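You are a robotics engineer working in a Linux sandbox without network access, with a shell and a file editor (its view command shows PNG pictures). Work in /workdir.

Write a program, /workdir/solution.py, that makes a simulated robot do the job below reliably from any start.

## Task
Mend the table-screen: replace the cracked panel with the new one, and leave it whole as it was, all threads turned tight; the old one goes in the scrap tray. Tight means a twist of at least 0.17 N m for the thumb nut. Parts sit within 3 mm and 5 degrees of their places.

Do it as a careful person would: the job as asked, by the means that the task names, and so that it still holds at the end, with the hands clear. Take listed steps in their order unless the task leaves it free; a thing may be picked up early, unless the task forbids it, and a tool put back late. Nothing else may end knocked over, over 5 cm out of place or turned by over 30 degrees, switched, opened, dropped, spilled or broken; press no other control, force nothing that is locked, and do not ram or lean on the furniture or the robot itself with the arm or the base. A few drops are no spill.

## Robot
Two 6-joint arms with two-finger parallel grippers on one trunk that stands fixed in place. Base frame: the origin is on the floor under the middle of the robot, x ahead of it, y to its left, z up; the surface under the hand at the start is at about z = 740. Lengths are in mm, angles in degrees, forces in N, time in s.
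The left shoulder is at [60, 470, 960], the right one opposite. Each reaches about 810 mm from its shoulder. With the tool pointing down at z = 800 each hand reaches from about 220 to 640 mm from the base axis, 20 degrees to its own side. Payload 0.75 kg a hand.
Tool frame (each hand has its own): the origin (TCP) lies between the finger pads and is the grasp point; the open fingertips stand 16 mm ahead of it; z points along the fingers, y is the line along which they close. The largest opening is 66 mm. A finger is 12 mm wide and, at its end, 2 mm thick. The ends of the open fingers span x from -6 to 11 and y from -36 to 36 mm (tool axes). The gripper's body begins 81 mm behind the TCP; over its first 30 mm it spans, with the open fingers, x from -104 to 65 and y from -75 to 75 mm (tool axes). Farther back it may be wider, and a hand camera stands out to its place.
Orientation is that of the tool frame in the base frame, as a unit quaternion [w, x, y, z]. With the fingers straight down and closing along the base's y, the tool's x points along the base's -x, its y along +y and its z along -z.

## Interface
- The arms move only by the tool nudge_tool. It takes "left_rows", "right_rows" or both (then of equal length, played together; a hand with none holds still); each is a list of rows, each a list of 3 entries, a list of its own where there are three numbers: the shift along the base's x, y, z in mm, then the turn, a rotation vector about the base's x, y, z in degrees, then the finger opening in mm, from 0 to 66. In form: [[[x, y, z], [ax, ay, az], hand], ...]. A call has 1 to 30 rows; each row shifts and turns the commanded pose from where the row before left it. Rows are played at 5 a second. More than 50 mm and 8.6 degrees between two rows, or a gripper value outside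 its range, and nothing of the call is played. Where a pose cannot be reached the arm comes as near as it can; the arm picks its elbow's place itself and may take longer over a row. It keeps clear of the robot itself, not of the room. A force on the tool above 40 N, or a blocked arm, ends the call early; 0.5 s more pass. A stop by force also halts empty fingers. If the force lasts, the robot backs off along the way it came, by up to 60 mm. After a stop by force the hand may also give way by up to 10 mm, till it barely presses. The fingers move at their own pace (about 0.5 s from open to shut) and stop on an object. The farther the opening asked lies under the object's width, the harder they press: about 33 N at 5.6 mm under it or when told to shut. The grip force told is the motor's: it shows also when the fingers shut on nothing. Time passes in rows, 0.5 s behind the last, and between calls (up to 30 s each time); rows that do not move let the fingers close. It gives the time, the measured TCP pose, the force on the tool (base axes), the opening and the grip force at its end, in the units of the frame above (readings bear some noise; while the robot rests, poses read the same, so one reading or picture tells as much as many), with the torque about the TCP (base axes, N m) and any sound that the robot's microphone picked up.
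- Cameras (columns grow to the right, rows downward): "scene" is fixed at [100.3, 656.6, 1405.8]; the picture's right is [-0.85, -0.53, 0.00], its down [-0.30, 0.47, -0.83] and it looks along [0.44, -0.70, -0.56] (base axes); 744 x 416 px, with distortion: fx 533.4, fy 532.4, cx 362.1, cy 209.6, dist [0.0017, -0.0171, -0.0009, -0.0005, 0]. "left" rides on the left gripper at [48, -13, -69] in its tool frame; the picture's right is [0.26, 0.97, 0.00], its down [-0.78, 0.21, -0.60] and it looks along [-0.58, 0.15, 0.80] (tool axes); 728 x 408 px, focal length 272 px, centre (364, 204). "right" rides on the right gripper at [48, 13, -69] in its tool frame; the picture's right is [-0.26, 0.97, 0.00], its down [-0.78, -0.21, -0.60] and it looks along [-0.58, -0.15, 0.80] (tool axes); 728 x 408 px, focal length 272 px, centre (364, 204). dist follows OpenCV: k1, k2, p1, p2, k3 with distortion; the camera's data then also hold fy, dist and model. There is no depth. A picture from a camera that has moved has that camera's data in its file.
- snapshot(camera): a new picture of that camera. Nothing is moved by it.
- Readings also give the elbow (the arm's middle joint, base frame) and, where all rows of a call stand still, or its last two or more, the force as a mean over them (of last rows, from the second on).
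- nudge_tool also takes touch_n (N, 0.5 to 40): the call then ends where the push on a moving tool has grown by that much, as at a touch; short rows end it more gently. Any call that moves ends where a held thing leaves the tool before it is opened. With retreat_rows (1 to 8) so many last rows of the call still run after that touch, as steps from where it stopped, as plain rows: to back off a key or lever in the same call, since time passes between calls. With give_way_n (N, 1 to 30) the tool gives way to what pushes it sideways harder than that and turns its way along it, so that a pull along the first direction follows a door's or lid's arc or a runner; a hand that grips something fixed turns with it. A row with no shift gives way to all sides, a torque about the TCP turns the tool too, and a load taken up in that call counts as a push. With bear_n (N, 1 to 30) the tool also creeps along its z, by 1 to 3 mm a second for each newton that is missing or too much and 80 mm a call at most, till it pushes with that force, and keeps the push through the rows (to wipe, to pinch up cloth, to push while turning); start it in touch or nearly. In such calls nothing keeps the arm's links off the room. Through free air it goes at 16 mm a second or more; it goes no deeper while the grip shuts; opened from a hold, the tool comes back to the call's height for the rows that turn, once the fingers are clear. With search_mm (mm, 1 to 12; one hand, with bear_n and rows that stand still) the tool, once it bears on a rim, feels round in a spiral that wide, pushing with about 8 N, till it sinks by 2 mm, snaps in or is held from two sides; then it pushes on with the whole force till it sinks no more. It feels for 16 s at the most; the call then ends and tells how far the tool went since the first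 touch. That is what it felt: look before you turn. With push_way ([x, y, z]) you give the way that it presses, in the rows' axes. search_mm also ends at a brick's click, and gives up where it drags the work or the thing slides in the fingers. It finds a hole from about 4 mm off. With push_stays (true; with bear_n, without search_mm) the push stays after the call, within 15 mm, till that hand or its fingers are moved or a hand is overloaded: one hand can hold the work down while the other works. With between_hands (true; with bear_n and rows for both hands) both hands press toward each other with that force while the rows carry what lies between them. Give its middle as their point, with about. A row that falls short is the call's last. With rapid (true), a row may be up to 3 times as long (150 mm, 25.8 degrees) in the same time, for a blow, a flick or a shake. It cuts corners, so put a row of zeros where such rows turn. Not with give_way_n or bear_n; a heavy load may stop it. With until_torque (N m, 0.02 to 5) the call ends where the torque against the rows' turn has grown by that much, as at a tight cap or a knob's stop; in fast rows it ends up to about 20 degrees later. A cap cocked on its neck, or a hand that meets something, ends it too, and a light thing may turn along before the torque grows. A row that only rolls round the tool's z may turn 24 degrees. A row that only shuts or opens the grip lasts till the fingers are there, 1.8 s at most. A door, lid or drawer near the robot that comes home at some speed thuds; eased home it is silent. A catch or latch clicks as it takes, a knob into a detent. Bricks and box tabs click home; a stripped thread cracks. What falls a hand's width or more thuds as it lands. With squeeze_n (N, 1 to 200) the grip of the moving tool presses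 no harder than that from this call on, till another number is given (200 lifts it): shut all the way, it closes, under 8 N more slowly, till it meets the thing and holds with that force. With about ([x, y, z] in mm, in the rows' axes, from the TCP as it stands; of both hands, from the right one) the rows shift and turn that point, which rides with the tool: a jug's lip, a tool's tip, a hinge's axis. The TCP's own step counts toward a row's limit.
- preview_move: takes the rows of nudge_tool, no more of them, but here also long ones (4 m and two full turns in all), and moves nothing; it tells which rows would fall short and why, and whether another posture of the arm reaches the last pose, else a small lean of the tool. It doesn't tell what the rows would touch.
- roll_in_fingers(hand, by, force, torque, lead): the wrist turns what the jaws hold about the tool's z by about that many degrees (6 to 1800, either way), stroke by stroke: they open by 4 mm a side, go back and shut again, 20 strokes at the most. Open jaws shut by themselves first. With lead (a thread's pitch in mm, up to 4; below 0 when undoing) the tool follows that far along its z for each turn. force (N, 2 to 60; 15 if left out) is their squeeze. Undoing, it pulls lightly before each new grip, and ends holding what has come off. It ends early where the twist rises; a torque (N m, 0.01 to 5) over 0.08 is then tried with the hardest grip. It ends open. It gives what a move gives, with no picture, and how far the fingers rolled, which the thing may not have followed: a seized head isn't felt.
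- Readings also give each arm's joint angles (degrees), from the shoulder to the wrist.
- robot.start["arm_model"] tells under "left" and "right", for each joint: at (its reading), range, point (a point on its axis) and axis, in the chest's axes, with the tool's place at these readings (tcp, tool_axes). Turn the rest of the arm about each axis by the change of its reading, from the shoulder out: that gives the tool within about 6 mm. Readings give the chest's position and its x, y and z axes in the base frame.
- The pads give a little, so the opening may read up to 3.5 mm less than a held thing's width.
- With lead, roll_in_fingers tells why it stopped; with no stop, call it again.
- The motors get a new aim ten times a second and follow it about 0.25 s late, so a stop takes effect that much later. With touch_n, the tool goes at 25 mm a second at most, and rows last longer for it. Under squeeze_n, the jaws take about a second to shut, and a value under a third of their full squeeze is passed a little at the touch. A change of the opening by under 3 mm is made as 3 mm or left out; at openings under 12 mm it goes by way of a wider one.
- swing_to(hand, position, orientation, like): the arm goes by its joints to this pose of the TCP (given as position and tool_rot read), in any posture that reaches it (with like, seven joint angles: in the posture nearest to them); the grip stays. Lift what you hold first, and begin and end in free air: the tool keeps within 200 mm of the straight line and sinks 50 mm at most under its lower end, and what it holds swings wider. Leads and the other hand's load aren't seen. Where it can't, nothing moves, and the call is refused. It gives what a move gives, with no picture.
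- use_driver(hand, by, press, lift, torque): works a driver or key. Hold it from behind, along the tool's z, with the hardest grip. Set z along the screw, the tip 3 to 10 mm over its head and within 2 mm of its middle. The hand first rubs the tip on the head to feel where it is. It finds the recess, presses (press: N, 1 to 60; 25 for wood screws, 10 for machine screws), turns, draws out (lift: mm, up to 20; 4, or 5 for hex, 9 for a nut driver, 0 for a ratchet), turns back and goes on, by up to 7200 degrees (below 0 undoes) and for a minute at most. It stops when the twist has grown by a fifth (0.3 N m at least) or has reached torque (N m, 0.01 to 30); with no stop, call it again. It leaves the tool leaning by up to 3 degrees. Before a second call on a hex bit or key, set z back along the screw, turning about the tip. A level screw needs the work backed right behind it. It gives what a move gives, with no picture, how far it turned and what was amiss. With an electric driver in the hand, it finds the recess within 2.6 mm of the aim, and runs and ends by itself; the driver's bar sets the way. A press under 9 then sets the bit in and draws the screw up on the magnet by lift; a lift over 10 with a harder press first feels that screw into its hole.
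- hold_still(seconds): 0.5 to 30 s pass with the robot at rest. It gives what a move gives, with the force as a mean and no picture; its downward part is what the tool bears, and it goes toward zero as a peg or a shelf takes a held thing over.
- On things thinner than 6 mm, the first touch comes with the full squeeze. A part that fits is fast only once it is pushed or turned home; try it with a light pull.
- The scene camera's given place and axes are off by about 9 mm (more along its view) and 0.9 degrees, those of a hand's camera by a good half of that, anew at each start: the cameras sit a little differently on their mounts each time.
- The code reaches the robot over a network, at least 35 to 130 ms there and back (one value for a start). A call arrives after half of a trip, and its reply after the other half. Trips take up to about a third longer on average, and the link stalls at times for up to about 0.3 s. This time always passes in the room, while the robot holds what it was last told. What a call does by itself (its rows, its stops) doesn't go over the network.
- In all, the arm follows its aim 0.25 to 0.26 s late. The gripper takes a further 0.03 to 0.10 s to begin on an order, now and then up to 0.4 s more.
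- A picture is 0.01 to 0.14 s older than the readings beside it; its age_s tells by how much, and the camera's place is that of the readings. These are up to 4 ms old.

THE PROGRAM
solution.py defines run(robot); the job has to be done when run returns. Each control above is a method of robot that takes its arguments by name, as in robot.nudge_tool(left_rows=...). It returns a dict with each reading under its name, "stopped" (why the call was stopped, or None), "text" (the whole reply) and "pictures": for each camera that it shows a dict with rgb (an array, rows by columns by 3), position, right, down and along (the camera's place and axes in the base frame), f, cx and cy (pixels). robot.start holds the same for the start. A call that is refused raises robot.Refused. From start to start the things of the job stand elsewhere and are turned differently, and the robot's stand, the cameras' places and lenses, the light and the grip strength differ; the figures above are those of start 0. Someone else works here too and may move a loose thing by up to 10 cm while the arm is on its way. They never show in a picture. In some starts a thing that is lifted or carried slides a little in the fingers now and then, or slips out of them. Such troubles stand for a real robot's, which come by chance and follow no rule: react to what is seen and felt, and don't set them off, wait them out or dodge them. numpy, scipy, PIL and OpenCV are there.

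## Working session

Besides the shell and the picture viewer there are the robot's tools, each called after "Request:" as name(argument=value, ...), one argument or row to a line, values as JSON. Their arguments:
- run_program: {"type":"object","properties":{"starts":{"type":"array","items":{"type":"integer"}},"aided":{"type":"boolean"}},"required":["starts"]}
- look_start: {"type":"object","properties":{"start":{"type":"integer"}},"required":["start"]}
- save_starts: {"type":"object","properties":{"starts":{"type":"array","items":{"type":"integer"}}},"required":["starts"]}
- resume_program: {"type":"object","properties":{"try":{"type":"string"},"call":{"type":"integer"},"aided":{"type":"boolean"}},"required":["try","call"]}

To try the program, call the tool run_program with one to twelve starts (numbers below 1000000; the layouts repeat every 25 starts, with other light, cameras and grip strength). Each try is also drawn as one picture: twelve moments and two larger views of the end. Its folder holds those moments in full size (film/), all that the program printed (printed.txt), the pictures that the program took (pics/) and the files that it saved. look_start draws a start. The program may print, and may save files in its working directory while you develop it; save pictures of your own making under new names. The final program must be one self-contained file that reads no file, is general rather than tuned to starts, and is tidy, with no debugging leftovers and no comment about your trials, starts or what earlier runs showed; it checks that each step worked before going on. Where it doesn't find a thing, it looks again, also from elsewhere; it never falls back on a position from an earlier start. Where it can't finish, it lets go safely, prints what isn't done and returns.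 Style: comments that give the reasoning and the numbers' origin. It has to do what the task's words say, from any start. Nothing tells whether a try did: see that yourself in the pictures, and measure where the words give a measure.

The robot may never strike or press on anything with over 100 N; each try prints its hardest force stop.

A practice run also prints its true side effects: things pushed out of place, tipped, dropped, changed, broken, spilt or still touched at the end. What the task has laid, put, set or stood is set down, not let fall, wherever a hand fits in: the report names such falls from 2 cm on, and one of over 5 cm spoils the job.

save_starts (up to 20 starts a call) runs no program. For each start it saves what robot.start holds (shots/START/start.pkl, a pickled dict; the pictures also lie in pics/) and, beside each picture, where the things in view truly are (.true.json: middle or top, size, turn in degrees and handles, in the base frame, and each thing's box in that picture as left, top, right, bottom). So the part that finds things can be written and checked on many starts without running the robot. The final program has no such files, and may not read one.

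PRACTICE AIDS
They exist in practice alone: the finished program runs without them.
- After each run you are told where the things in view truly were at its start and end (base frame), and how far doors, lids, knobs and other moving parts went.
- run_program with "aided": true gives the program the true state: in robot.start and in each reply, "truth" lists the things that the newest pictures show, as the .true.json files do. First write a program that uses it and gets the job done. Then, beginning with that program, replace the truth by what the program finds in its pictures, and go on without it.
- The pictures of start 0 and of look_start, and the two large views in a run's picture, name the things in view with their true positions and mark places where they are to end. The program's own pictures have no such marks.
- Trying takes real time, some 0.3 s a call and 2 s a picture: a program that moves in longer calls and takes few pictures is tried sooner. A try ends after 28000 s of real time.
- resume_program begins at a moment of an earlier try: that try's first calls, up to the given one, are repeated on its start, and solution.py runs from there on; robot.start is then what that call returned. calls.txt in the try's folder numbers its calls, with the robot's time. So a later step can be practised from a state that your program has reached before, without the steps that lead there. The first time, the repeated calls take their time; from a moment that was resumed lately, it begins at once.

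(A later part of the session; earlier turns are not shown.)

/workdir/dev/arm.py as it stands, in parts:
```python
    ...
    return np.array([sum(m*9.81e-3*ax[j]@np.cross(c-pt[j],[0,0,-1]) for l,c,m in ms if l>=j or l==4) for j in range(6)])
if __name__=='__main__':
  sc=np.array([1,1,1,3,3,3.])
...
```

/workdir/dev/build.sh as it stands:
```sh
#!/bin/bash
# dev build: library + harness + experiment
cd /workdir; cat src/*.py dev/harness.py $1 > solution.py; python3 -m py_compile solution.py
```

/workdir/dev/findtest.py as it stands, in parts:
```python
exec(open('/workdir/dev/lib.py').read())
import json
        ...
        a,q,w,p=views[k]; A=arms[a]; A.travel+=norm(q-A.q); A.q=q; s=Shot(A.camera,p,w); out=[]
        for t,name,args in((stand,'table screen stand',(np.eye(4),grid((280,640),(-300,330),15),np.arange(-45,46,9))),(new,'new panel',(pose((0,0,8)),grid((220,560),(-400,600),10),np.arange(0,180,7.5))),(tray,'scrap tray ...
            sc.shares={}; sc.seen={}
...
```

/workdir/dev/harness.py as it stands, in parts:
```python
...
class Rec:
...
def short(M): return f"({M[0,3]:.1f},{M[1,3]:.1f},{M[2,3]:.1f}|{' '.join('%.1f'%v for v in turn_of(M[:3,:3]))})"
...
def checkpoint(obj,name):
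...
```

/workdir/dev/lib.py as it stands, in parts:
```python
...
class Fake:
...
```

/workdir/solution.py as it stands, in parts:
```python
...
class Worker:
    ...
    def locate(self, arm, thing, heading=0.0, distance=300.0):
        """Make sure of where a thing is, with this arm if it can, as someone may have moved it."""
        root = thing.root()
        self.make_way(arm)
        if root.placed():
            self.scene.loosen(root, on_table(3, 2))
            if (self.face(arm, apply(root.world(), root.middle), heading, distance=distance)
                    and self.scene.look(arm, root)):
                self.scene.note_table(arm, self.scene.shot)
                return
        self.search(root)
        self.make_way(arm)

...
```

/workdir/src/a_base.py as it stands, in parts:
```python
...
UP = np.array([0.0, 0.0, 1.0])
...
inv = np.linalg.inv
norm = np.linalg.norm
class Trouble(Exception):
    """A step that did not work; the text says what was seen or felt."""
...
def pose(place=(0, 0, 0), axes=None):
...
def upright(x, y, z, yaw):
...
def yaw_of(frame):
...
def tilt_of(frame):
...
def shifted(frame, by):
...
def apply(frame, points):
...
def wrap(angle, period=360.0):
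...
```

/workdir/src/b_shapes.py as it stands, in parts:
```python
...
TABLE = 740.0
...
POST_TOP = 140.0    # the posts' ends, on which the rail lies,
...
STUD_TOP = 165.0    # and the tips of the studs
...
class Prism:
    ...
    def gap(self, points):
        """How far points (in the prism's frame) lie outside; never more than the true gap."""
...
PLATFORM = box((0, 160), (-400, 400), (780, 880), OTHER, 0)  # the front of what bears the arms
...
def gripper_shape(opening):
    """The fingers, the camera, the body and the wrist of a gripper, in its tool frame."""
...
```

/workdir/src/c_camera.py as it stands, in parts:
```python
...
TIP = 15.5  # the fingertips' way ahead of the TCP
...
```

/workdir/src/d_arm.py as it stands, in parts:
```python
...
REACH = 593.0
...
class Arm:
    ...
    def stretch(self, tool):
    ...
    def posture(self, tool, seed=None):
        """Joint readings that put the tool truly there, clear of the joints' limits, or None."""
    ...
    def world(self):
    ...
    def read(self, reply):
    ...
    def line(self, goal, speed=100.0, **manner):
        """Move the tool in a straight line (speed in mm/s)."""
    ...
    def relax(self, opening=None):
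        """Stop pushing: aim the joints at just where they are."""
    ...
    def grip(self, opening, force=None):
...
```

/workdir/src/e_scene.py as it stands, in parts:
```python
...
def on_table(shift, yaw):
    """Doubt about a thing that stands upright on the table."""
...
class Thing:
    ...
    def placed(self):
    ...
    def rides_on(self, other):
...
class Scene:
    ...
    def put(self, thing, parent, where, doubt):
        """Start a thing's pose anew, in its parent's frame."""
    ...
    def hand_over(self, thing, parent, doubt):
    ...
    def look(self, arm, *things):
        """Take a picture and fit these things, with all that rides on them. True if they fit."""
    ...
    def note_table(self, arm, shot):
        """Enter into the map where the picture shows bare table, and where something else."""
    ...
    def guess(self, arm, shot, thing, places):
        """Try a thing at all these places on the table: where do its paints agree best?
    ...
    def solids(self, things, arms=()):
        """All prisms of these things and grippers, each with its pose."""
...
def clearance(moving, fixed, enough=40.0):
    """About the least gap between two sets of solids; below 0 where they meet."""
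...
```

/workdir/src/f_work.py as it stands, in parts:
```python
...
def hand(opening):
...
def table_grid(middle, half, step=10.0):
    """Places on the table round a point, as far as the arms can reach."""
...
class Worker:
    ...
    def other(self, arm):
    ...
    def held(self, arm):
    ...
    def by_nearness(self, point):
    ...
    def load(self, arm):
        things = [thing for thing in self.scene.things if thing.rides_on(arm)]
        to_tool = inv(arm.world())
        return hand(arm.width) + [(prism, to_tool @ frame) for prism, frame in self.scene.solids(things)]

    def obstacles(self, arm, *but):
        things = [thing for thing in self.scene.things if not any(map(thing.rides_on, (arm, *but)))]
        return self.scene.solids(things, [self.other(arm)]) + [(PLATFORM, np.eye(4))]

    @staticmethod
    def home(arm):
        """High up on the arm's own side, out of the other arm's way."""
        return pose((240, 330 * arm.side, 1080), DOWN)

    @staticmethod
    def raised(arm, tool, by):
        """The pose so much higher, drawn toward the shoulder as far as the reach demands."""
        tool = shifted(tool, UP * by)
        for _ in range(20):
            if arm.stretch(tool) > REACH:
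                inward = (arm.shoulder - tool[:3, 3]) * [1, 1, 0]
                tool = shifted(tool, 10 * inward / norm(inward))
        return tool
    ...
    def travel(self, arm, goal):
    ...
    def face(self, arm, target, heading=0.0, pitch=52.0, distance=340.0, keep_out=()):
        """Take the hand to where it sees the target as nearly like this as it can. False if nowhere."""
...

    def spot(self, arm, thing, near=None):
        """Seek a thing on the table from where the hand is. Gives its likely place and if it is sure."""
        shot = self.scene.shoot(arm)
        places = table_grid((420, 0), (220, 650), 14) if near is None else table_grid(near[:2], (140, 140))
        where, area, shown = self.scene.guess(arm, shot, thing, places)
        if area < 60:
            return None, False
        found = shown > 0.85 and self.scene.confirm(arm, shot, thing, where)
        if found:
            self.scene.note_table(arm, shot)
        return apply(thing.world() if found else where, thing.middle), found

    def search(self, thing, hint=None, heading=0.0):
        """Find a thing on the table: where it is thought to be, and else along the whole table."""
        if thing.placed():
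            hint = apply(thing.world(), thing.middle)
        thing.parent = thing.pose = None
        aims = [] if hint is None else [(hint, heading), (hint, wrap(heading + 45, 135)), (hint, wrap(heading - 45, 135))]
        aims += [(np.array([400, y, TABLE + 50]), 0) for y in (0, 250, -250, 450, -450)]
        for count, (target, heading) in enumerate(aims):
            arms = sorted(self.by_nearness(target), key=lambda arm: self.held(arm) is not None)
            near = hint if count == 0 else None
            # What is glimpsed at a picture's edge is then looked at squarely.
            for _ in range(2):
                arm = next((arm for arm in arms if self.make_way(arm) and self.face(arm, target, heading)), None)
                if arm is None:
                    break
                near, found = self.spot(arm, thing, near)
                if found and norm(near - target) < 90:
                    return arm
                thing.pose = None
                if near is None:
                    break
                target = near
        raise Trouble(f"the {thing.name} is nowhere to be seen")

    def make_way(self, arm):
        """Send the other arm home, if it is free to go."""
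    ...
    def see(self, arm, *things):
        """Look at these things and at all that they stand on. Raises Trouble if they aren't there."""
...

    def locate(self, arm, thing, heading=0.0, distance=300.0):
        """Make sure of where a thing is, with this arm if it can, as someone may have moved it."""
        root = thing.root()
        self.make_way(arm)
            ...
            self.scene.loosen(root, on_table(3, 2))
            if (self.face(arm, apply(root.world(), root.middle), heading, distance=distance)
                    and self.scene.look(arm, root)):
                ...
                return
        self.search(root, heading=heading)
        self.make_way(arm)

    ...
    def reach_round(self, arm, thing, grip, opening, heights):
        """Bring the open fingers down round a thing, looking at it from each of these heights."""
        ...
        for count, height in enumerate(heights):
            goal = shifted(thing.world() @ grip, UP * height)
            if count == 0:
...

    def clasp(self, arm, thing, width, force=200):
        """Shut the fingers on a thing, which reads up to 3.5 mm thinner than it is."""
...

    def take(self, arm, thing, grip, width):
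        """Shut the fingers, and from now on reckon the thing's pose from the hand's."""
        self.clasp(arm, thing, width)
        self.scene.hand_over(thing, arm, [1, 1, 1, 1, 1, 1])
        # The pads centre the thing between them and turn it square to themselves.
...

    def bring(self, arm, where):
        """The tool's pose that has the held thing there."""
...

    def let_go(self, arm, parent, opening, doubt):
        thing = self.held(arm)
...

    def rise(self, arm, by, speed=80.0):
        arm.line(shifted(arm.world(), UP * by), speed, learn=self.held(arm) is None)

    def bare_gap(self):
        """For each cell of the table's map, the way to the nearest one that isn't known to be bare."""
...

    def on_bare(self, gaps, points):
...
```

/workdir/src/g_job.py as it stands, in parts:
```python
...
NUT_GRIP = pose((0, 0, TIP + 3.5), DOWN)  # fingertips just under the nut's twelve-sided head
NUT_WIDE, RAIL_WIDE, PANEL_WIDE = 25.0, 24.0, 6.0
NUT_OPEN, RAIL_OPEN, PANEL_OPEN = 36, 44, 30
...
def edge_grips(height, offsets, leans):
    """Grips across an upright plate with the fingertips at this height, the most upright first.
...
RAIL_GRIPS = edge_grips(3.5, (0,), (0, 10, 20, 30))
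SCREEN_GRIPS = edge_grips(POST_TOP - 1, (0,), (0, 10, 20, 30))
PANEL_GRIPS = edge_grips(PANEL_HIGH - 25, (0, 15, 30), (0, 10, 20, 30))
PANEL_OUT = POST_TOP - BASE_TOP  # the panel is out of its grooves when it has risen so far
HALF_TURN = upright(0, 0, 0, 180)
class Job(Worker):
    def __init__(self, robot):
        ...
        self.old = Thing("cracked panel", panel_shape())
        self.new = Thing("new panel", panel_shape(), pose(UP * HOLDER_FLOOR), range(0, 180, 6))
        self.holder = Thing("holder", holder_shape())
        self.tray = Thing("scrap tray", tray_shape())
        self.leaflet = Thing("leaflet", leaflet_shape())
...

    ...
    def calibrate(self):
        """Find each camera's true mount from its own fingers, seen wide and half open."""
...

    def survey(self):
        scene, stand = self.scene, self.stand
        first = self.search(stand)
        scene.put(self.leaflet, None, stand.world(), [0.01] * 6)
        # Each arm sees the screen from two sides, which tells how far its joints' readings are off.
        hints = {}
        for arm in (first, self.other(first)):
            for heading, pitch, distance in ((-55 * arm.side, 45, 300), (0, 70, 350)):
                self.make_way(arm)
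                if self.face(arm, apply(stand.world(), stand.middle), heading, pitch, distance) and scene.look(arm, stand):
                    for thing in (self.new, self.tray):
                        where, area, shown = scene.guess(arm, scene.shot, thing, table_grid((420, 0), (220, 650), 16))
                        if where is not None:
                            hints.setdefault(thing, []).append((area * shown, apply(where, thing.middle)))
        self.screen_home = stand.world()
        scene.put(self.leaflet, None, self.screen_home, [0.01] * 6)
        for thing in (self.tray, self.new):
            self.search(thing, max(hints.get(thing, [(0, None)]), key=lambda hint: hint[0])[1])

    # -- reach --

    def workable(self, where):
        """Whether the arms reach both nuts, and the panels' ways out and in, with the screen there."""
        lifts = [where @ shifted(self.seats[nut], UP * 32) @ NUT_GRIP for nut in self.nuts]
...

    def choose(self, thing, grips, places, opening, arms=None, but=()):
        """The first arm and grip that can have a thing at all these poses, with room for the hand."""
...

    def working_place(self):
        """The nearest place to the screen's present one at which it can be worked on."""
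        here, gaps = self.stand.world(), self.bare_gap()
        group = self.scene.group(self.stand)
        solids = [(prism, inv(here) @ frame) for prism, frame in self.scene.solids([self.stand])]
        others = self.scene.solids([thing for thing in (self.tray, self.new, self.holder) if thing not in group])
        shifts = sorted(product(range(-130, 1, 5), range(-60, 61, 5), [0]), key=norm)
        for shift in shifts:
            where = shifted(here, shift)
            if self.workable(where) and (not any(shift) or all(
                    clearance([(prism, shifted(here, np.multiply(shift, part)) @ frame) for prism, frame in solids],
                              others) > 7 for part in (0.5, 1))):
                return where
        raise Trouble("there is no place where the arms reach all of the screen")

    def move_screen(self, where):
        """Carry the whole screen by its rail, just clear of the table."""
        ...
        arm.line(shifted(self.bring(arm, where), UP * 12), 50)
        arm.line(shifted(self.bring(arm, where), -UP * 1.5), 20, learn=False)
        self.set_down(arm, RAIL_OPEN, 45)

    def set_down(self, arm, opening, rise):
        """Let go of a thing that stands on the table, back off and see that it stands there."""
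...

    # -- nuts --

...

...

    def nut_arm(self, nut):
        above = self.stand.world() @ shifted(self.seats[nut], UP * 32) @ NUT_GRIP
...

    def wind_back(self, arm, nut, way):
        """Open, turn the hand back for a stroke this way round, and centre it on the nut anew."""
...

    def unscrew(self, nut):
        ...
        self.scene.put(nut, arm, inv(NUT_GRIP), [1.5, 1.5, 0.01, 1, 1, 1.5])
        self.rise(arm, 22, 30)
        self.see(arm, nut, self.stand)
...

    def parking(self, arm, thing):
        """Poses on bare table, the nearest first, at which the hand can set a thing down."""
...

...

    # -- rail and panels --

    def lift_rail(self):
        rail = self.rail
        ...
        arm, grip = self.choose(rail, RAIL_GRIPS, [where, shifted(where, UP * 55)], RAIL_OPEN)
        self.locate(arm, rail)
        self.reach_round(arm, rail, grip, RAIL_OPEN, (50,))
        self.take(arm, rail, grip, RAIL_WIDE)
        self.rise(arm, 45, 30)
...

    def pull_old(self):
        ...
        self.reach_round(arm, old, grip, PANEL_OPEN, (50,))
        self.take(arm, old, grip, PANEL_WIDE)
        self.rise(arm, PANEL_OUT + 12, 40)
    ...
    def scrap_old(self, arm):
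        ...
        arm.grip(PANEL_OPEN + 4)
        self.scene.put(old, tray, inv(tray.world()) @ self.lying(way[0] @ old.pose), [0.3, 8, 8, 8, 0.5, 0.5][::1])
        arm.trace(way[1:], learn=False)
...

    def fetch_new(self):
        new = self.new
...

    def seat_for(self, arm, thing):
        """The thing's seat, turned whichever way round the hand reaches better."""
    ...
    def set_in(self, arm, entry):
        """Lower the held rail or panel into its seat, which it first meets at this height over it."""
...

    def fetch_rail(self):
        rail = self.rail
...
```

```bash
cd /workdir; python3 - <<'E'
s=open('src/g_job.py').read()
def rep(a,b,new):
    global s
    i=s.index(a); j=s.index(b,i); s=s[:i]+new+s[j:]
rep('    def survey(self):','    # -- reach --','''    def survey(self):
        scene, stand = self.scene, self.stand
        first = self.search(stand)
        scene.put(self.leaflet, None, stand.world(), [0.01] * 6)
        # Each arm sees the screen from two sides, which tells how far its joints' readings are off.
        # These pictures also show the bare table before the screen, and where to seek the rest.
        hints = {self.tray: (0, None), self.new: (0, None)}
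        for arm in (first, self.other(first)):
            for aim, heading, pitch in (((-90, 0, 40), -80 * arm.side, 50), (stand.middle, 0, 70)):
                self.make_way(arm)
                if self.face(arm, apply(stand.world(), aim), heading, pitch, 360) and scene.look(arm, stand):
                    scene.note_table(arm, scene.shot)
                    for thing, (best, _) in hints.items():
                        where, area, shown = scene.guess(arm, scene.shot, thing, table_grid((420, 0), (220, 650), 16))
                        if area * shown > best:
                            hints[thing] = area * shown, where
        self.screen_home = stand.world()
        scene.put(self.leaflet, None, self.screen_home, [0.01] * 6)
        for thing, (_, where) in hints.items():
            thing.pose = where
            self.search(thing)

''')
rep('    def workable(self, where):','    def choose(','''    def workable(self):
        """Whether the arms reach both nuts, places to park them, and the panels' ways out and in."""
        top = self.stand.world() @ pose(UP * (POST_TOP + 14))
        arms = [self.by_nearness(thing.world()[:3, 3])[0] for thing in (self.tray, self.new)]
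        return (all(min(arm.stretch(top @ grip) for grip in PANEL_GRIPS) < REACH - 3 for arm in arms)
                and all(self.nut_arm(nut).stretch(self.over_stud(nut)) < REACH - 3 for nut in self.nuts)
                and all(self.parking(self.nut_arm(nut), nut, NUT_GRIP) is not None for nut in self.nuts))

''')
rep('    def working_place(self):','    def move_screen(','''    def working_place(self):
        """The nearest place to the screen's present one at which it can be worked on."""
        stand, here = self.stand, self.stand.world()
        others = self.scene.solids([thing for thing in self.scene.things
                                    if not thing.rides_on(stand) and thing is not self.leaflet])
        try:
            for shift in sorted(product(range(-130, 31, 5), range(-80, 81, 5), [0]), key=norm):
                stand.pose = shifted(here, shift)
                way = [(prism, shifted(here, np.multiply(shift, part))) for prism in stand.shape for part in (0.5, 1)]
                if (not any(shift) or clearance(way, others) > 7) and self.workable():
                    return stand.pose
        finally:
            stand.pose = here
        raise Trouble("there is no place where the arms reach all of the screen")

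''')
rep('    def set_down(','    # -- nuts --','''    def set_down(self, arm, where):
        """Lower the held thing onto the table, let go, back off and see that it stands there."""
        thing = self.held(arm)
        # The soft arm presses with only 3 N when it is told to go 10 mm too deep.
        arm.line(shifted(self.bring(arm, where), -UP * 10), 25, learn=False)
        where = thing.world()
        if where[2, 3] < TABLE - 6:
            self.scene.bare[norm(self.scene.cells - where[:3, 3], axis=2) < 60] = 0
            self.rise(arm, 50)
            raise Trouble(f"there is no table under the {thing.name}")
        arm.relax()
        arm.grip(RAIL_OPEN)
        self.scene.put(thing, None, upright(*where[:2, 3], TABLE, yaw_of(where)), on_table(3, 2))
        self.rise(arm, 50)
        self.see(arm, thing)

    def parking(self, arm, thing, grip):
        """The best pose on bare table at which this hand can set a thing down, or None."""
        scene, gaps = self.scene, self.bare_gap()
        # Beyond the tray the table may end, and a wooden floor looks just like it.
        limits = sorted([self.tray.world()[1, 3], self.holder.world()[1, 3] + 170])
        places = scene.cells[(gaps > 15) & (scene.cells[..., 0] < self.screen_home[0, 3] + 20)
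                             & (scene.cells[..., 1] > limits[0]) & (scene.cells[..., 1] < limits[1])]
        places = places[np.argsort(norm(places - thing.world()[:3, 3], axis=1))]
        obstacles = scene.solids([other for other in scene.things if other is not thing]) + [(PLATFORM, np.eye(4))]
        outline = np.concatenate([prism.points[::6] for prism in thing.shape])
        yaws = (0, 180, 90, -90) if thing is self.rail else (0, 90, -90, 180, 45, -45, 135, -135)
        for (edge, spare), place, yaw in product(((20, 25), (6, 10)), places, yaws):
            where = upright(*place, yaw)
            tool = where @ grip
            if (arm.stretch(shifted(tool, UP * 60)) < REACH - spare
                    and self.on_bare(gaps, apply(where, outline)).min() > edge
                    and clearance([(prism, where) for prism in thing.shape]
                                  + [(prism, tool) for prism in gripper_shape(RAIL_OPEN)], obstacles, spare) >= spare
                    and arm.posture(tool) is not None):
                return where
        return None

    def park(self, arm):
        thing = self.held(arm)
        if thing in self.nuts:
            thing.pose = pose(thing.pose[:3, 3], inv(NUT_GRIP)[:3, :3])  # a round thing has no turn of its own
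        where = self.parking(arm, thing, inv(thing.pose))
        if where is None:
            raise Trouble(f"there is no bare place for the {thing.name}")
        log('park at', short(where))
        self.travel(arm, shifted(self.bring(arm, where), UP * 45))
        arm.line(shifted(self.bring(arm, where), UP * 8), 60)
        self.set_down(arm, where)

''')
s=s.replace('''        arm.line(shifted(self.bring(arm, where), -UP * 1.5), 20, learn=False)
        self.set_down(arm, RAIL_OPEN, 45)
''','''        self.set_down(arm, where)
''')
rep('    def nut_arm(','    def wind_back(','''    def over_stud(self, nut):
        """The hand's pose with the nut 12 mm over the tip of its stud."""
        return self.stand.world() @ shifted(self.seats[nut], UP * 25) @ NUT_GRIP

    def nut_arm(self, nut):
        return min(self.arms, key=lambda arm: arm.stretch(self.over_stud(nut)))

''')
rep('    def parking(self, arm, thing):','    # -- rail and panels --','')
s=s.replace("self.rise(arm, 22, 30)","self.rise(arm, 19, 30)")
open('src/g_job.py','w').write(s)

s=open('src/f_work.py').read()
rep('    def search(self, thing','        for count, (target','''    def search(self, thing):
        """Find a thing on the table: where it is thought to be, and else along the whole table."""
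        hint, aims = None, []
        if thing.placed():
            hint, heading = apply(thing.world(), thing.middle), self.good_side(thing)
            aims = [(hint, wrap(heading + more, 135)) for more in (0, 45, -45)]
        thing.parent = thing.pose = None
        aims += [(np.array([400, y, TABLE + 50]), 0) for y in (0, 250, -250, 450, -450)]
''')
s=s.replace('''    def spot(self, arm''','''    @staticmethod
    def good_side(thing):
        """The heading from which to look at a thing: a thin plate shows best from 45 degrees."""
        return wrap(yaw_of(thing.world()) + 45, 90) if thing.breadth < 5 else 0.0

    def spot(self, arm''')
s=s.replace("def locate(self, arm, thing, heading=0.0, distance=300.0):","def locate(self, arm, thing, distance=300.0):")
s=s.replace("root.middle), heading, distance=distance)","root.middle), self.good_side(root), distance=distance)")
s=s.replace("self.search(root, heading=heading)","self.search(root)")
open('src/f_work.py','w').write(s)
E
cat > dev/plantest.py <<'E'
exec(open('/workdir/dev/lib.py').read())
import json
def true_things(n):
    T={}
    for f in glob.glob(f'/workdir/shots/{n}/pics/*.true.json'):
        for t in json.load(open(f))['things']:
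            if 'centre' in t: T[t['name']]=t
    return T
def log(*a): pass
def setup(n):
    job=Job(Fake(n)); T=true_things(n); sc=job.scene
    s=T['table screen stand']['centre']
    sc.put(job.stand,None,upright(s[0],s[1],740,0),[1]*6); job.screen_home=job.stand.world(); sc.put(job.leaflet,None,job.screen_home,[1]*6)
    t=T['new panel']; sc.put(job.new,None,upright(*t['centre'][:2],748,t['yaw']+90),[1]*6)
    t=T['scrap tray']; sc.put(job.tray,None,upright(*t['centre'][:2],740,t['yaw']+90),[1]*6)
    c=sc.cells; bare=(c[...,0]>s[0]-207)&(c[...,1]>s[1]-350)&(c[...,1]<s[1]+385)&(c[...,0]<s[0]+60)
    for prism,frame in sc.solids([job.stand,job.tray,job.holder]):
        if prism.corners[:,2].min()<4: bare&=prism.gap(apply(inv(frame),c+[0,0,3.5]))>5
    sc.bare=np.float32(bare)
    for arm in job.arms: arm.q=arm.posture(job.home(arm))
    return job
if __name__=='__main__':
  for n in map(int,sys.argv[1:]):
    job=setup(n); sc=job.scene; t0=time.time(); out=[n,tuple(job.stand.pose[:2,3].round().astype(int).tolist())]
    try:
        w=job.working_place(); out+=['->',(w[:2,3]-job.stand.pose[:2,3]).round(),f'{time.time()-t0:.1f}s']; job.stand.pose=w
        for nut in job.nuts:
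            arm=job.nut_arm(nut); p=job.parking(arm,nut,NUT_GRIP); out+=[arm.name[0],(p[:2,3]-w[:2,3]).round(),round(yaw_of(p))]; sc.put(nut,None,p,[1]*6)
        where=job.rail.world(); arm,grip=job.choose(job.rail,RAIL_GRIPS,[where,shifted(where,UP*55)],RAIL_OPEN)
        p=job.parking(arm,job.rail,grip); out+=['rail',arm.name[0],round(tilt_of(grip)),(p[:2,3]-w[:2,3]).round(),round(yaw_of(p))]
    except Exception as e: out+=[repr(e)]
    print(*out,f'{time.time()-t0:.1f}s',flush=True)
E
export OMP_NUM_THREADS=1; (python3 dev/plantest.py 0 1 2 3 4 5 6 7 8 9 10 11 12 > /tmp/p1 & python3 dev/plantest.py 13 14 15 16 17 18 19 20 21 22 23 24 > /tmp/p2; wait); cat /tmp/p1 /tmp/p2
```

```text
0 (440, 45) -> [-10.  -5.] 6.9s l [-120.   60.] -90 r [-120.  -90.] 90 rail l 20 [-160.    0.] 0 17.8s
1 (490, 95) -> [-75. -40.] 30.3s l [-25. 365.] 90 r [-105.  -85.] 90 rail l 10 [-105.   45.] 0 64.8s
2 (440, 95) -> [-25. -40.] 11.3s l [-125.   85.] -90 r [-125.  -75.] -90 rail l 10 [-55. 385.] 90 28.2s
3 (440, -55) -> [-15.  10.] 9.7s l [-125.   65.] -90 r [-125.  -85.] 90 rail r 10 [-165.    5.] 0 22.2s
4 (490, 95) -> [-100.   10.] 40.0s l [  0. 285.] 90 l [ 50. 285.] 0 TypeError("'NoneType' object is not subscriptable") 82.1s
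5 (440, 45) -> [-10.  -5.] 7.4s l [-120.   70.] -90 r [-120.  -90.] 90 rail l 20 [-160.    0.] 0 18.4s
6 (440, -55) -> [-15.  10.] 8.3s l [-125.   85.] -90 r [-125.  -85.] 90 rail r 10 [-165.    5.] 0 19.9s
7 (440, 95) -> [-50.  10.] 19.0s l [-120.   55.] -90 l [-120.  -85.] 90 rail l 0 [-20. 265.] 90 38.7s
8 (440, 95) -> [-40. -30.] 11.1s l [-120.   85.] -90 r [-120.  -65.] 90 rail l 0 [-30. 315.] 90 27.1s
9 (440, 45) -> [-10.  -5.] 6.4s l [-120.   60.] -90 r [-120.  -80.] 90 rail l 20 [-160.    0.] 0 15.6s
10 (440, -5) -> [0. 0.] 6.1s l [-120.   85.] 90 r [-120.  -85.] 90 rail r 30 [-160.   25.] 0 13.2s
11 (440, 145) -> [-65. -25.] 44.9s l [ -5. 310.] 90 l [-55. 310.] 0 rail l 0 [-105.    0.] 0 89.4s
12 (440, -55) -> [-15.  10.] 9.3s l [-125.   65.] -90 r [-125.  -85.] 90 rail r 10 [-165.    5.] 0 20.9s
13 (440, -55) -> [-15.  10.] 7.8s l [-125.   75.] -90 r [-125.  -85.] 90 rail r 10 [-165.    5.] 0 20.0s
14 (440, 95) -> [-35. -35.] 11.7s l [-125.   90.] -90 r [-125.  -70.] 90 rail l 0 [-35. 320.] 90 26.5s
15 (440, -5) -> [0. 0.] 4.9s l [-120.   65.] -90 r [-120.  -85.] 90 rail r 30 [-160.   25.] 0 10.7s
16 (440, -5) -> [0. 0.] 6.4s l [-120.   45.] -90 r [-120.  -85.] 90 rail r 30 [-160.   -5.] 0 14.6s
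17 (490, 95) -> [-85. -35.] 30.3s l [-75. 330.] 45 r [ -95. -200.] 0 rail l 0 [ -5. 370.] -90 59.9s
18 (440, 95) -> [-50.  10.] 16.9s l [-120.   25.] -90 l [-120.  -85.] 90 rail l 0 [-130.  235.] 0 41.1s
19 (440, 95) -> [-50.  10.] 17.0s l [-120.   85.] -90 l [-120.  -85.] 90 rail l 0 [-20. 315.] 90 38.3s
20 (440, -5) -> [0. 0.] 6.9s l [-120.   35.] -90 r [-120.  -85.] 90 rail r 30 [-160.  -45.] 180 17.6s
21 (490, 95) -> [-100.   10.] 101.5s l [-80. 165.] -135 l [-80. 325.] 45 TypeError("'NoneType' object is not subscriptable") 210.4s
22 (440, 45) -> [-10.  -5.] 6.5s l [-120.   90.] -90 r [-120.  -80.] 90 rail l 20 [-160.    0.] 0 15.8s
23 (440, -55) -> [-15.  10.] 8.4s l [-125.   45.] -90 r [-125.  -85.] 90 rail r 10 [-165.    5.] 0 18.6s
24 (440, -5) -> [0. 0.] 4.9s l [-120.   75.] -90 r [-120.  -85.] 90 rail r 30 [-160.   15.] 0 11.9s
```

```bash
cd /workdir; python3 - <<'E'
s=open('src/g_job.py').read()
def rep(a,b,new):
    global s
    i=s.index(a); j=s.index(b,i); s=s[:i]+new+s[j:]
s=s.replace("SCREEN_GRIPS = edge_grips(POST_TOP - 1, (0,), (0, 10, 20, 30))","POST_GRIPS = edge_grips(95, (79,), (60, 70))")
s=s.replace("NUT_WIDE, RAIL_WIDE, PANEL_WIDE = 25.0, 24.0, 6.0","NUT_WIDE, RAIL_WIDE, POST_WIDE, PANEL_WIDE = 25.0, 24.0, 21.5, 6.0")
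s=s.replace('''        scene.put(self.leaflet, None, self.screen_home, [0.01] * 6)
        for thing, (_, where)''','''        scene.put(self.leaflet, None, self.screen_home, [0.01] * 6)
        for thing, (_, where)''')
rep('    def workable(self):','    def choose(','''    def strain(self):
        """How far the arms have to stretch at most, for the nuts and the panels' ways out and in."""
        top = self.stand.world() @ pose(UP * (POST_TOP + 14))
        arms = [self.by_nearness(thing.world()[:3, 3])[0] for thing in (self.tray, self.holder)]
        return max([min(arm.stretch(top @ grip) for grip in PANEL_GRIPS) for arm in arms]
                   + [self.nut_arm(nut).stretch(self.over_stud(nut)) for nut in self.nuts])

    def can_park_all(self):
        """Whether there is a place for each part that is still to come off."""
        loose = [thing for thing in (*self.nuts, self.rail) if thing.parent is self.old.parent is self.stand]
        before = [thing.pose for thing in loose]
        try:
            for thing in loose:
                arm, grip = self.rail_hand() if thing is self.rail else (self.nut_arm(thing), NUT_GRIP)
                where = self.parking(arm, thing, grip)
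                if where is None:
                    return False
                thing.pose = inv(self.stand.world()) @ where
            return True
        finally:
            for thing, where in zip(loose, before):
                thing.pose = where

''')
rep('    def working_place(self):','    def set_down(','''    def working_place(self):
        """The nearest place for the screen at which the arms reach all of it, with 8 mm to spare."""
        stand, here = self.stand, self.stand.world()
        others = self.scene.solids([thing for thing in self.scene.things
                                    if not thing.rides_on(stand) and thing is not self.leaflet])
        square = upright(*here[:3, 3], yaw_of(self.screen_home))
        try:
            for shift in sorted(product(range(-140, 51, 10), range(-100, 101, 10), [0]), key=norm):
                stand.pose = shifted(square, shift)
                way = [(stand.shape[2], shifted(square, np.multiply(shift, part))) for part in (0.5, 1)]
                if self.strain() < REACH - 8 and clearance(way, others, 8) >= 8 and self.can_park_all():
                    return stand.pose
        finally:
            stand.pose = here
        raise Trouble("there is no place where the arms reach all of the screen")

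    def move_screen(self, where):
        """Slide the screen over the table by one of its posts."""
        stand = self.stand
        arms = self.by_nearness(self.tray.world()[:3, 3])
        arm, grip = self.choose(stand, POST_GRIPS, [stand.world(), where], RAIL_OPEN, arms)
        self.locate(arm, stand)
        self.reach_round(arm, stand, grip, RAIL_OPEN, (50,))
        self.take(arm, stand, grip, POST_WIDE)
        # Only the place and the turn about the vertical are changed, so the base stays flat.
        here = stand.world()
        slide = upright(*where[:2, 3], 0, yaw_of(where)) @ inv(upright(*here[:2, 3], 0, yaw_of(here)))
        arm.line(slide @ arm.world(), 30, learn=False)
        self.leave(arm)

    def leave(self, arm):
        """Let go of a thing that stands on the table, back off and see that it stands there."""
        thing = self.held(arm)
        where = thing.world()
        arm.relax()
        arm.grip(RAIL_OPEN)
        self.scene.put(thing, None, upright(*where[:2, 3], TABLE, yaw_of(where)), on_table(3, 2))
        self.back_off(arm, 50)
        self.see(arm, thing)

''')
rep('    def set_down(','    def park(self','''    def parking(self, arm, thing, grip):
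        """The best pose on bare table at which this hand can set a thing down, or None."""
        scene, gaps = self.scene, self.bare_gap()
        # Beyond the tray the table may end, and a wooden floor looks just like it.
        x, y = scene.cells[..., 0], scene.cells[..., 1]
        places = scene.cells[(gaps > 15) & (x < self.screen_home[0, 3] + 30)
                             & (y > self.tray.world()[1, 3]) & (y < self.holder.world()[1, 3] + 170)]
        obstacles = scene.solids([other for other in scene.things if other is not thing]) + [(PLATFORM, np.eye(4))]
        outline = np.concatenate([prism.points[::12] for prism in thing.shape])
        palm = np.array(list(product(np.linspace(-104, 65, 6), np.linspace(-75, 75, 6), [-81])))
        options = []
        for yaw in (0, 90, 180, -90) if thing is self.rail else range(0, 360, 45):
            # All places are first judged at once, by a few points of the thing and the hand.
            turned = upright(0, 0, 0, yaw)
            wrist = apply(turned @ grip, (0, 0, -arm.hand_length)) + UP * 60
            edge = self.on_bare(gaps, places[:, None] + apply(turned, outline)).min(1)
            fit = np.flatnonzero((edge > 6) & (norm(places + wrist - arm.shoulder, axis=1) < REACH - 10))
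            points = places[fit, None] + apply(turned, np.r_[outline, apply(grip, palm)])
            free = np.min([prism.gap(apply(inv(frame), points)).min(1) for prism, frame in obstacles], 0)
            cost = (norm(places[fit] - thing.world()[:3, 3], axis=1)
                    + 8 * np.maximum(20 - edge[fit], 0) + 8 * np.maximum(25 - free, 0))
            options += [(cost[k], *places[fit[k]], yaw) for k in np.flatnonzero(free > 10)]
        for _, *place in sorted(options):
            where = upright(*place)
            solids = [(prism, where) for prism in thing.shape] + [(prism, where @ grip) for prism in gripper_shape(RAIL_OPEN)]
            if clearance(solids, obstacles, 10) >= 10 and arm.posture(where @ grip) is not None:
                return where
        return None

''')
s=s.replace('''        arm.line(shifted(self.bring(arm, where), UP * 8), 60)
        self.set_down(arm, where)
''','''        arm.line(shifted(self.bring(arm, where), UP * 8), 60)
        # The soft arm presses with only 3 N when it is told to go 10 mm too deep.
        arm.line(shifted(self.bring(arm, where), -UP * 10), 25, learn=False)
        log('touch at', short(thing.world()))
        if thing.world()[2, 3] < TABLE - 6:
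            self.scene.bare[norm(self.scene.cells - where[:3, 3], axis=2) < 60] = 0
            self.rise(arm, 55)
            raise Trouble(f"there is no table under the {thing.name}")
        self.leave(arm)
''')
rep('    def lift_rail(self):','        self.locate(arm, rail)','''    def rail_hand(self):
        where = self.stand.world() @ self.seats[self.rail]
        return self.choose(self.rail, RAIL_GRIPS, [where, shifted(where, UP * 55)], RAIL_OPEN, but=self.nuts)

    def lift_rail(self):
        rail = self.rail
        arm, grip = self.rail_hand()
''')
s=s.replace('''            thing.pose = where
            self.search(thing)
''','''            thing.pose = where
            self.search(thing)
        # Wherever the screen stands, there is table.
        scene.bare[stand.shape[0].gap(apply(inv(stand.world()), scene.cells + UP * 10)) < 25] = 1
''')
open('src/g_job.py','w').write(s)
s=open('src/f_work.py').read()
s=s.replace("goal = shifted(thing.world() @ grip, UP * height)","goal = thing.world() @ grip @ pose(-UP * height)")
s=s.replace('''    def bare_gap(self):''','''    @staticmethod
    def back_off(arm, by):
        arm.line(arm.world() @ pose(-UP * by), 80)

    def bare_gap(self):''')
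rep('    def let_go(','    def rise(','')
open('src/f_work.py','w').write(s)
s=open('dev/plantest.py').read()
s=s.replace("job.stand,job.tray,job.holder]","job.tray,job.holder]").replace("(c[...,0]<s[0]+60)","(c[...,0]<s[0]+65)")
s=s.replace("w=job.working_place();","w=job.stand.pose if job.strain()<REACH-3 and job.can_park_all() else job.working_place(); h=job.stand.pose; a,g=job.choose(job.stand,POST_GRIPS,[h,w],RAIL_OPEN,job.arms[::-1]); out+=[a.name[0],round(tilt_of(g))];")
open('dev/plantest.py','w').write(s)
E
export OMP_NUM_THREADS=1; (python3 dev/plantest.py 0 1 2 3 4 5 6 7 8 9 10 11 12 > /tmp/p1 & python3 dev/plantest.py 13 14 15 16 17 18 19 20 21 22 23 24 > /tmp/p2; wait); cat /tmp/p1 /tmp/p2
```

```text
0 (440, 45) r 60 -> [-10. -10.] 2.8s l [-110.   75.] 180 r [-110.  -85.] 180 rail l 20 [-160.   -5.] 0 5.7s
1 (490, 95) r 60 -> [-110.   10.] 13.6s l [-60. 275.] 135 l [  0. 305.] 180 rail l 0 [ 50. 345.] -90 19.2s
2 (440, 95) r 60 -> [-40. -40.] 3.3s l [-110.   85.] 180 r [-110.  -85.] 180 rail l 0 [-20. 395.] -90 6.5s
3 (440, -55) r 60 -> [-10.  20.] 2.7s l [-110.   55.] 180 r [-110.  -85.] 180 rail r 20 [-160.   -5.] 0 5.1s
4 (490, 95) r 60 -> [-110.   10.] 5.4s l [  0. 275.] 90 l [ 70. 275.] 90 rail l 0 [ 30. 335.] -90 10.2s
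5 (440, 45) r 60 -> [-10. -10.] 2.9s l [-110.   85.] 180 r [-110.  -85.] 180 rail l 20 [-160.   -5.] 0 5.8s
6 (440, -55) r 60 -> [-10.  20.] 2.6s l [-110.   75.] 180 r [-110.  -85.] 180 rail r 20 [-160.   -5.] 0 5.2s
7 (440, 95) r 60 -> [-50. -30.] 2.2s l [-110.   85.] -90 r [-110.  -85.] 90 rail l 0 [-30. 315.] -90 4.5s
8 (440, 95) r 60 -> [-50. -30.] 2.8s l [-110.   85.] -90 r [-110.  -85.] 90 rail l 0 [-30. 325.] -90 5.7s
9 (440, 45) r 60 -> [-10. -10.] 2.8s l [-110.   75.] 180 r [-110.  -65.] 180 rail l 20 [-160.    5.] 0 5.5s
10 (440, -5) r 60 -> [0. 0.] 2.6s l [-110.   85.] 180 r [-110.  -75.] 180 rail r 30 [-170.   35.] 0 5.4s
11 (440, 145) r 60 -> [-80. -20.] 5.6s l [-40. 285.] 90 l [ 30. 295.] 90 rail l 0 [-10. 345.] -90 10.7s
12 (440, -55) r 60 -> [-10.  20.] 2.9s l [-110.   65.] 180 r [-110.  -85.] 180 rail r 20 [-160.   -5.] 0 5.7s
13 (440, -55) r 60 -> [-10.  20.] 2.9s l [-110.   75.] 180 r [-110.  -85.] 180 rail r 20 [-160.   -5.] 0 5.3s
14 (440, 95) r 60 -> [-50. -30.] 2.5s l [-110.   85.] -90 r [-110.  -85.] 90 rail l 0 [-30. 325.] -90 4.9s
15 (440, -5) r 60 -> [0. 0.] 2.0s l [-110.   75.] 180 r [-110.  -75.] 180 rail r 30 [-170.   35.] 0 4.1s
16 (440, -5) r 60 -> [0. 0.] 2.4s l [-110.   55.] 180 r [-110.  -85.] 180 rail r 30 [-160.    5.] 0 5.3s
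17 (490, 95) r 60 -> [-100.  -30.] 3.5s l [-70. 305.] 135 r [ -80. -195.] 0 rail l 0 [ 20. 355.] 90 6.7s
18 (440, 95) r 60 -> [-60.  10.] 4.8s l [-110.   45.] -90 l [-110.  -85.] 90 rail l 0 [-110.  245.] 0 9.1s
19 (440, 95) r 60 -> [-60.  10.] 4.7s l [-110.   85.] -90 l [-110.  -85.] 90 rail l 0 [-20. 315.] 90 9.3s
20 (440, -5) r 60 -> [0. 0.] 2.9s l [-110.   55.] 180 r [-110.  -85.] 180 rail r 30 [-160.  -45.] 180 5.7s
21 (490, 95) Trouble('there is no place where the arms reach all of the screen') 62.0s
22 (440, 45) r 60 -> [-10. -10.] 2.9s l [-110.   85.] 180 r [-110.  -75.] 180 rail l 20 [-160.   -5.] 0 5.8s
23 (440, -55) r 60 -> [-10.  20.] 2.7s l [-110.   35.] 180 r [-110.  -85.] 180 rail r 20 [-160.   -5.] 0 5.2s
24 (440, -5) r 60 -> [0. 0.] 2.3s l [-110.   85.] 180 r [-110.  -85.] 180 rail r 30 [-170.   25.] 0 4.7s
```

```bash
cd /workdir; python3 - <<'E'
s=open('src/g_job.py').read()
def rep(a,b,new):
    global s
    i=s.index(a); j=s.index(b,i); s=s[:i]+new+s[j:]
rep('    def can_park_all(self):','    def choose(','''    def parking_plan(self):
        """Places for the parts that are still to come off or in a hand, or None. The rail has first pick."""
        plan, taken = {}, []
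        for thing in (self.rail, *self.nuts):
            if thing.parent in self.arms:
                arm, grip = thing.parent, inv(thing.pose) if thing is self.rail else NUT_GRIP
            elif thing.parent is self.old.parent is self.stand:
                arm, grip = self.rail_hand() if thing is self.rail else (self.nut_arm(thing), NUT_GRIP)
            else:
                continue
            where = plan[thing] = self.parking(arm, thing, grip, taken)
            if where is None:
                return None
            taken += [(prism, where) for prism in thing.shape]
            taken += [(prism, where @ grip) for prism in gripper_shape(RAIL_OPEN) if prism.middle[2] > 0]
        return plan

''')
s=s.replace("and self.can_park_all():","and self.parking_plan() is not None:")
s=s.replace("def parking(self, arm, thing, grip):","def parking(self, arm, thing, grip, taken):")
s=s.replace('''        obstacles = scene.solids([other for other in scene.things if other is not thing]) + [(PLATFORM, np.eye(4))]
        outline''','''        others = [other for other in scene.things if other is not thing and other.parent not in self.arms]
        obstacles = scene.solids(others) + taken + [(PLATFORM, np.eye(4))]
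        outline''')
s=s.replace('''        where = self.parking(arm, thing, inv(thing.pose))
        if where is None:
            raise Trouble(f"there is no bare place for the {thing.name}")
''','''        plan = self.parking_plan()
        if plan is None:
            raise Trouble(f"there is no bare place for the {thing.name}")
        where = plan[thing]
''')
open('src/g_job.py','w').write(s)
s=open('dev/plantest.py').read()
s=s.replace("job.can_park_all()","job.parking_plan() is not None")
rep("        for nut in job.nuts:","    except","""        for t,p in job.parking_plan().items(): out+=[t.name[:5],(job.rail_hand()[0] if t is job.rail else job.nut_arm(t)).name[0],(p[:2,3]-w[:2,3]).round(),round(yaw_of(p))]
""")
open('dev/plantest.py','w').write(s)
E
export OMP_NUM_THREADS=1; (python3 dev/plantest.py 0 1 2 3 4 7 10 11 > /tmp/p1 & python3 dev/plantest.py 17 18 19 20 21 > /tmp/p2; wait); cat /tmp/p1 /tmp/p2
```

```text
0 (440, 45) r 60 -> [-10. -10.] 3.2s rail l [-110.   -5.] 0 left  l [-160.   85.] 0 right r [-160.  -85.] 0 6.3s
1 (490, 95) r 60 -> [-120.    0.] 34.8s rail l [110.  -5.] 0 left  l [-50. 285.] 135 right l [ 40. 315.] 90 40.2s
2 (440, 95) r 60 -> [-40. -40.] 3.9s rail l [-110.   -5.] 0 left  l [-100.  355.] 135 right r [-120. -195.] 0 7.7s
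3 (440, -55) r 60 -> [-10.  20.] 3.3s rail r [-110.   -5.] 0 left  l [-160.   65.] 0 right r [-110. -145.] 90 6.1s
4 (490, 95) r 60 -> [-110.   10.] 5.8s rail l [ 30. 285.] -90 left  l [-40. 335.] 90 right l [100. 335.] 90 11.5s
7 (440, 95) r 60 -> [-60.  10.] 7.8s rail l [-110.   -5.] 0 left  l [  0. 265.] 90 right l [-110. -135.] 90 12.6s
10 (440, -5) r 60 -> [0. 0.] 3.0s rail r [-150.   35.] 0 left  l [-110.   95.] 180 right r [-110.  -95.] -90 5.9s
11 (440, 145) r 60 -> [-80. -20.] 6.2s rail l [  0. 305.] -90 left  l [-70. 355.] 90 right l [ 70. 355.] 90 12.0s
17 (490, 95) r 60 -> [-100.  -30.] 4.1s rail l [ 20. 355.] 90 left  l [-80. 305.] 90 right r [ -80. -195.] 0 7.4s
18 (440, 95) r 60 -> [-60.  10.] 5.7s rail l [-110.   -5.] 0 left  l [-80. 245.] 45 right l [-20. 285.] 135 11.3s
19 (440, 95) r 60 -> [-60.  10.] 5.7s rail l [-110.   -5.] 0 left  l [ 40. 295.] 90 right l [ -90. -155.] -45 11.5s
20 (440, -5) r 60 -> [0. 0.] 3.4s rail r [-150.   25.] 0 left  l [-40. 285.] 90 right r [-140. -115.] 90 6.9s
21 (490, 95) r 60 -> [-120.    0.] 6.5s rail l [110.   5.] 0 left  l [-50. 195.] 135 right l [-50. 345.] 135 12.0s
```

```bash
cd /workdir; python3 - <<'E'
s=open('src/g_job.py').read()
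def rep(a,b,new):
    global s
    i=s.index(a); j=s.index(b,i); s=s[:i]+new+s[j:]
rep('    def parking_plan(self):','    def choose(','''    def parking_plan(self):
        """Places for the parts that are still to come off or are in a hand, or None.

        Where room is scarce, the long rail has to have the first pick.
        """
        hands = {}
        for thing in (*self.nuts, self.rail):
            if thing.parent in self.arms:
                hands[thing] = thing.parent, inv(thing.pose) if thing is self.rail else NUT_GRIP
            elif thing.parent is self.old.parent is self.stand:
                hands[thing] = self.rail_hand() if thing is self.rail else (self.nut_arm(thing), NUT_GRIP)
        for order in (list(hands), list(hands)[::-1]):
            plan, taken = {}, []
            for thing in order:
                arm, grip = hands[thing]
                where = plan[thing] = self.parking(arm, thing, grip, taken)
                if where is None:
                    break
                taken += [(prism, where) for prism in thing.shape]
                taken += [(prism, where @ grip) for prism in gripper_shape(RAIL_OPEN) if prism.middle[2] > 0]
            else:
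                return plan
        return None

''')
s=s.replace('''        outline = np.concatenate([prism.points[::12] for prism in thing.shape])
''','''        outline = np.concatenate([prism.points[::12] for prism in thing.shape] + [apply(grip, [(3, 25, TIP), (3, -25, TIP)])])
''')
rep('    def fetch_new(self):','    def seat_for(','''    def fetch(self, thing, grips, opening, width, entry):
        """Pick up the new panel or the rail, by a grip with which the hand can also set it in."""
        self.locate(self.by_nearness(thing.world()[:3, 3])[0], thing)
        where, seat = thing.world(), self.stand.world() @ self.seats[thing]
        options = []
        for flip in (np.eye(4), HALF_TURN):
            places = [where, shifted(where, UP * 60), seat @ flip, shifted(seat, UP * (entry + 14)) @ flip]
            with suppress(Trouble):
                arm, grip = self.choose(thing, grips, places, opening)
                roll = arm.posture(where @ grip)[5] - arm.posture(seat @ flip @ grip)[5]
                options.append((arm.stretch(where @ grip) + 3 * tilt_of(grip) + abs(roll) / 10, arm, grip))
        if not options:
            raise Trouble(f"no grip on the {thing.name} is within reach")
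        _, arm, grip = min(options, key=lambda option: option[0])
        self.reach_round(arm, thing, grip, opening, (60,))
        self.clasp(arm, thing, width)
        if self.holder.parent is thing:
            self.scene.hand_over(self.holder, None, on_table(3, 2))
        self.take(arm, thing, grip)
        self.rise(arm, 45, 30)
        return arm

''')
i=s.index('    def fetch_rail(self):'); s=s[:i]
s=s.replace("        self.take(arm, stand, grip, POST_WIDE)","        self.clasp(arm, stand, POST_WIDE)\n        self.take(arm, stand, grip)")
s=s.replace("        self.take(arm, rail, grip, RAIL_WIDE)","        self.clasp(arm, rail, RAIL_WIDE)\n        self.take(arm, rail, grip)")
s=s.replace("        self.take(arm, old, grip, PANEL_WIDE)","        self.clasp(arm, old, PANEL_WIDE)\n        self.take(arm, old, grip)")
s=s.replace("[0.3, 8, 8, 8, 0.5, 0.5][::1])","[8, 0.3, 0.3, 0.5, 8, 8])")
open('src/g_job.py','w').write(s)
s=open('src/f_work.py').read()
s=s.replace('''    def take(self, arm, thing, grip, width):
        """Shut the fingers, and from now on reckon the thing's pose from the hand's."""
        self.clasp(arm, thing, width)
''','''    def take(self, arm, thing, grip):
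        """From now on, reckon the pose of a thing in the fingers from the hand's."""
''')
open('src/f_work.py','w').write(s)
s=open('src/a_base.py').read(); open('src/a_base.py','w').write("from contextlib import suppress\n"+s)
E
cat > dev/e6.py <<'E'

def report(job,*names):
    log('EST',*[f"{t.name}{short(t.world())}" for t in job.scene.things if t.placed() and t.name in names])
def exp(robot):
    robot=DEV['rec']=Rec(robot); job=Job(robot)
    job.calibrate(); job.survey(); report(job,'screen','new panel','scrap tray'); log(job.arms[0].offsets,job.arms[1].offsets)
    cv2.imwrite('bare.png',cv2.resize(np.uint8(255*job.scene.bare),None,fx=4,fy=4,interpolation=0))
    checkpoint(job,'survey')
    if job.strain()>REACH-3 or job.parking_plan() is None:
        where=job.working_place(); log('work at',short(where)); job.move_screen(where)
    checkpoint(job,'moved')
    for nut in job.nuts:
        arm=job.unscrew(nut); checkpoint(job,'off'+nut.name[0]); job.park(arm); report(job,nut.name); checkpoint(job,'parked'+nut.name[0])
    job.park(job.lift_rail()); checkpoint(job,'railoff')
    arm=job.pull_old(); checkpoint(job,'pulled'); job.scrap_old(arm); checkpoint(job,'scrapped')
    arm=job.fetch(job.new,PANEL_GRIPS,PANEL_OPEN,PANEL_WIDE,PANEL_OUT); checkpoint(job,'fetched'); job.set_in(arm,PANEL_OUT); checkpoint(job,'newin')
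    arm=job.fetch(job.rail,RAIL_GRIPS,RAIL_OPEN,RAIL_WIDE,25); checkpoint(job,'railup'); job.set_in(arm,STUD_TOP-POST_TOP); checkpoint(job,'railon')
E
dev/build.sh dev/e6.py; python3 dev/plantest.py 0 21
```

```text
0 (440, 45) r 60 -> [-10. -10.] 2.7s left  l [-110.   75.] 180 right r [-110.  -85.] 180 rail l [-150.  -15.] 0 5.4s
21 (490, 95) r 60 -> [-120.    0.] 15.7s rail l [110.   5.] 0 right l [-50. 195.] 135 left  l [-50. 345.] 135 25.1s
```

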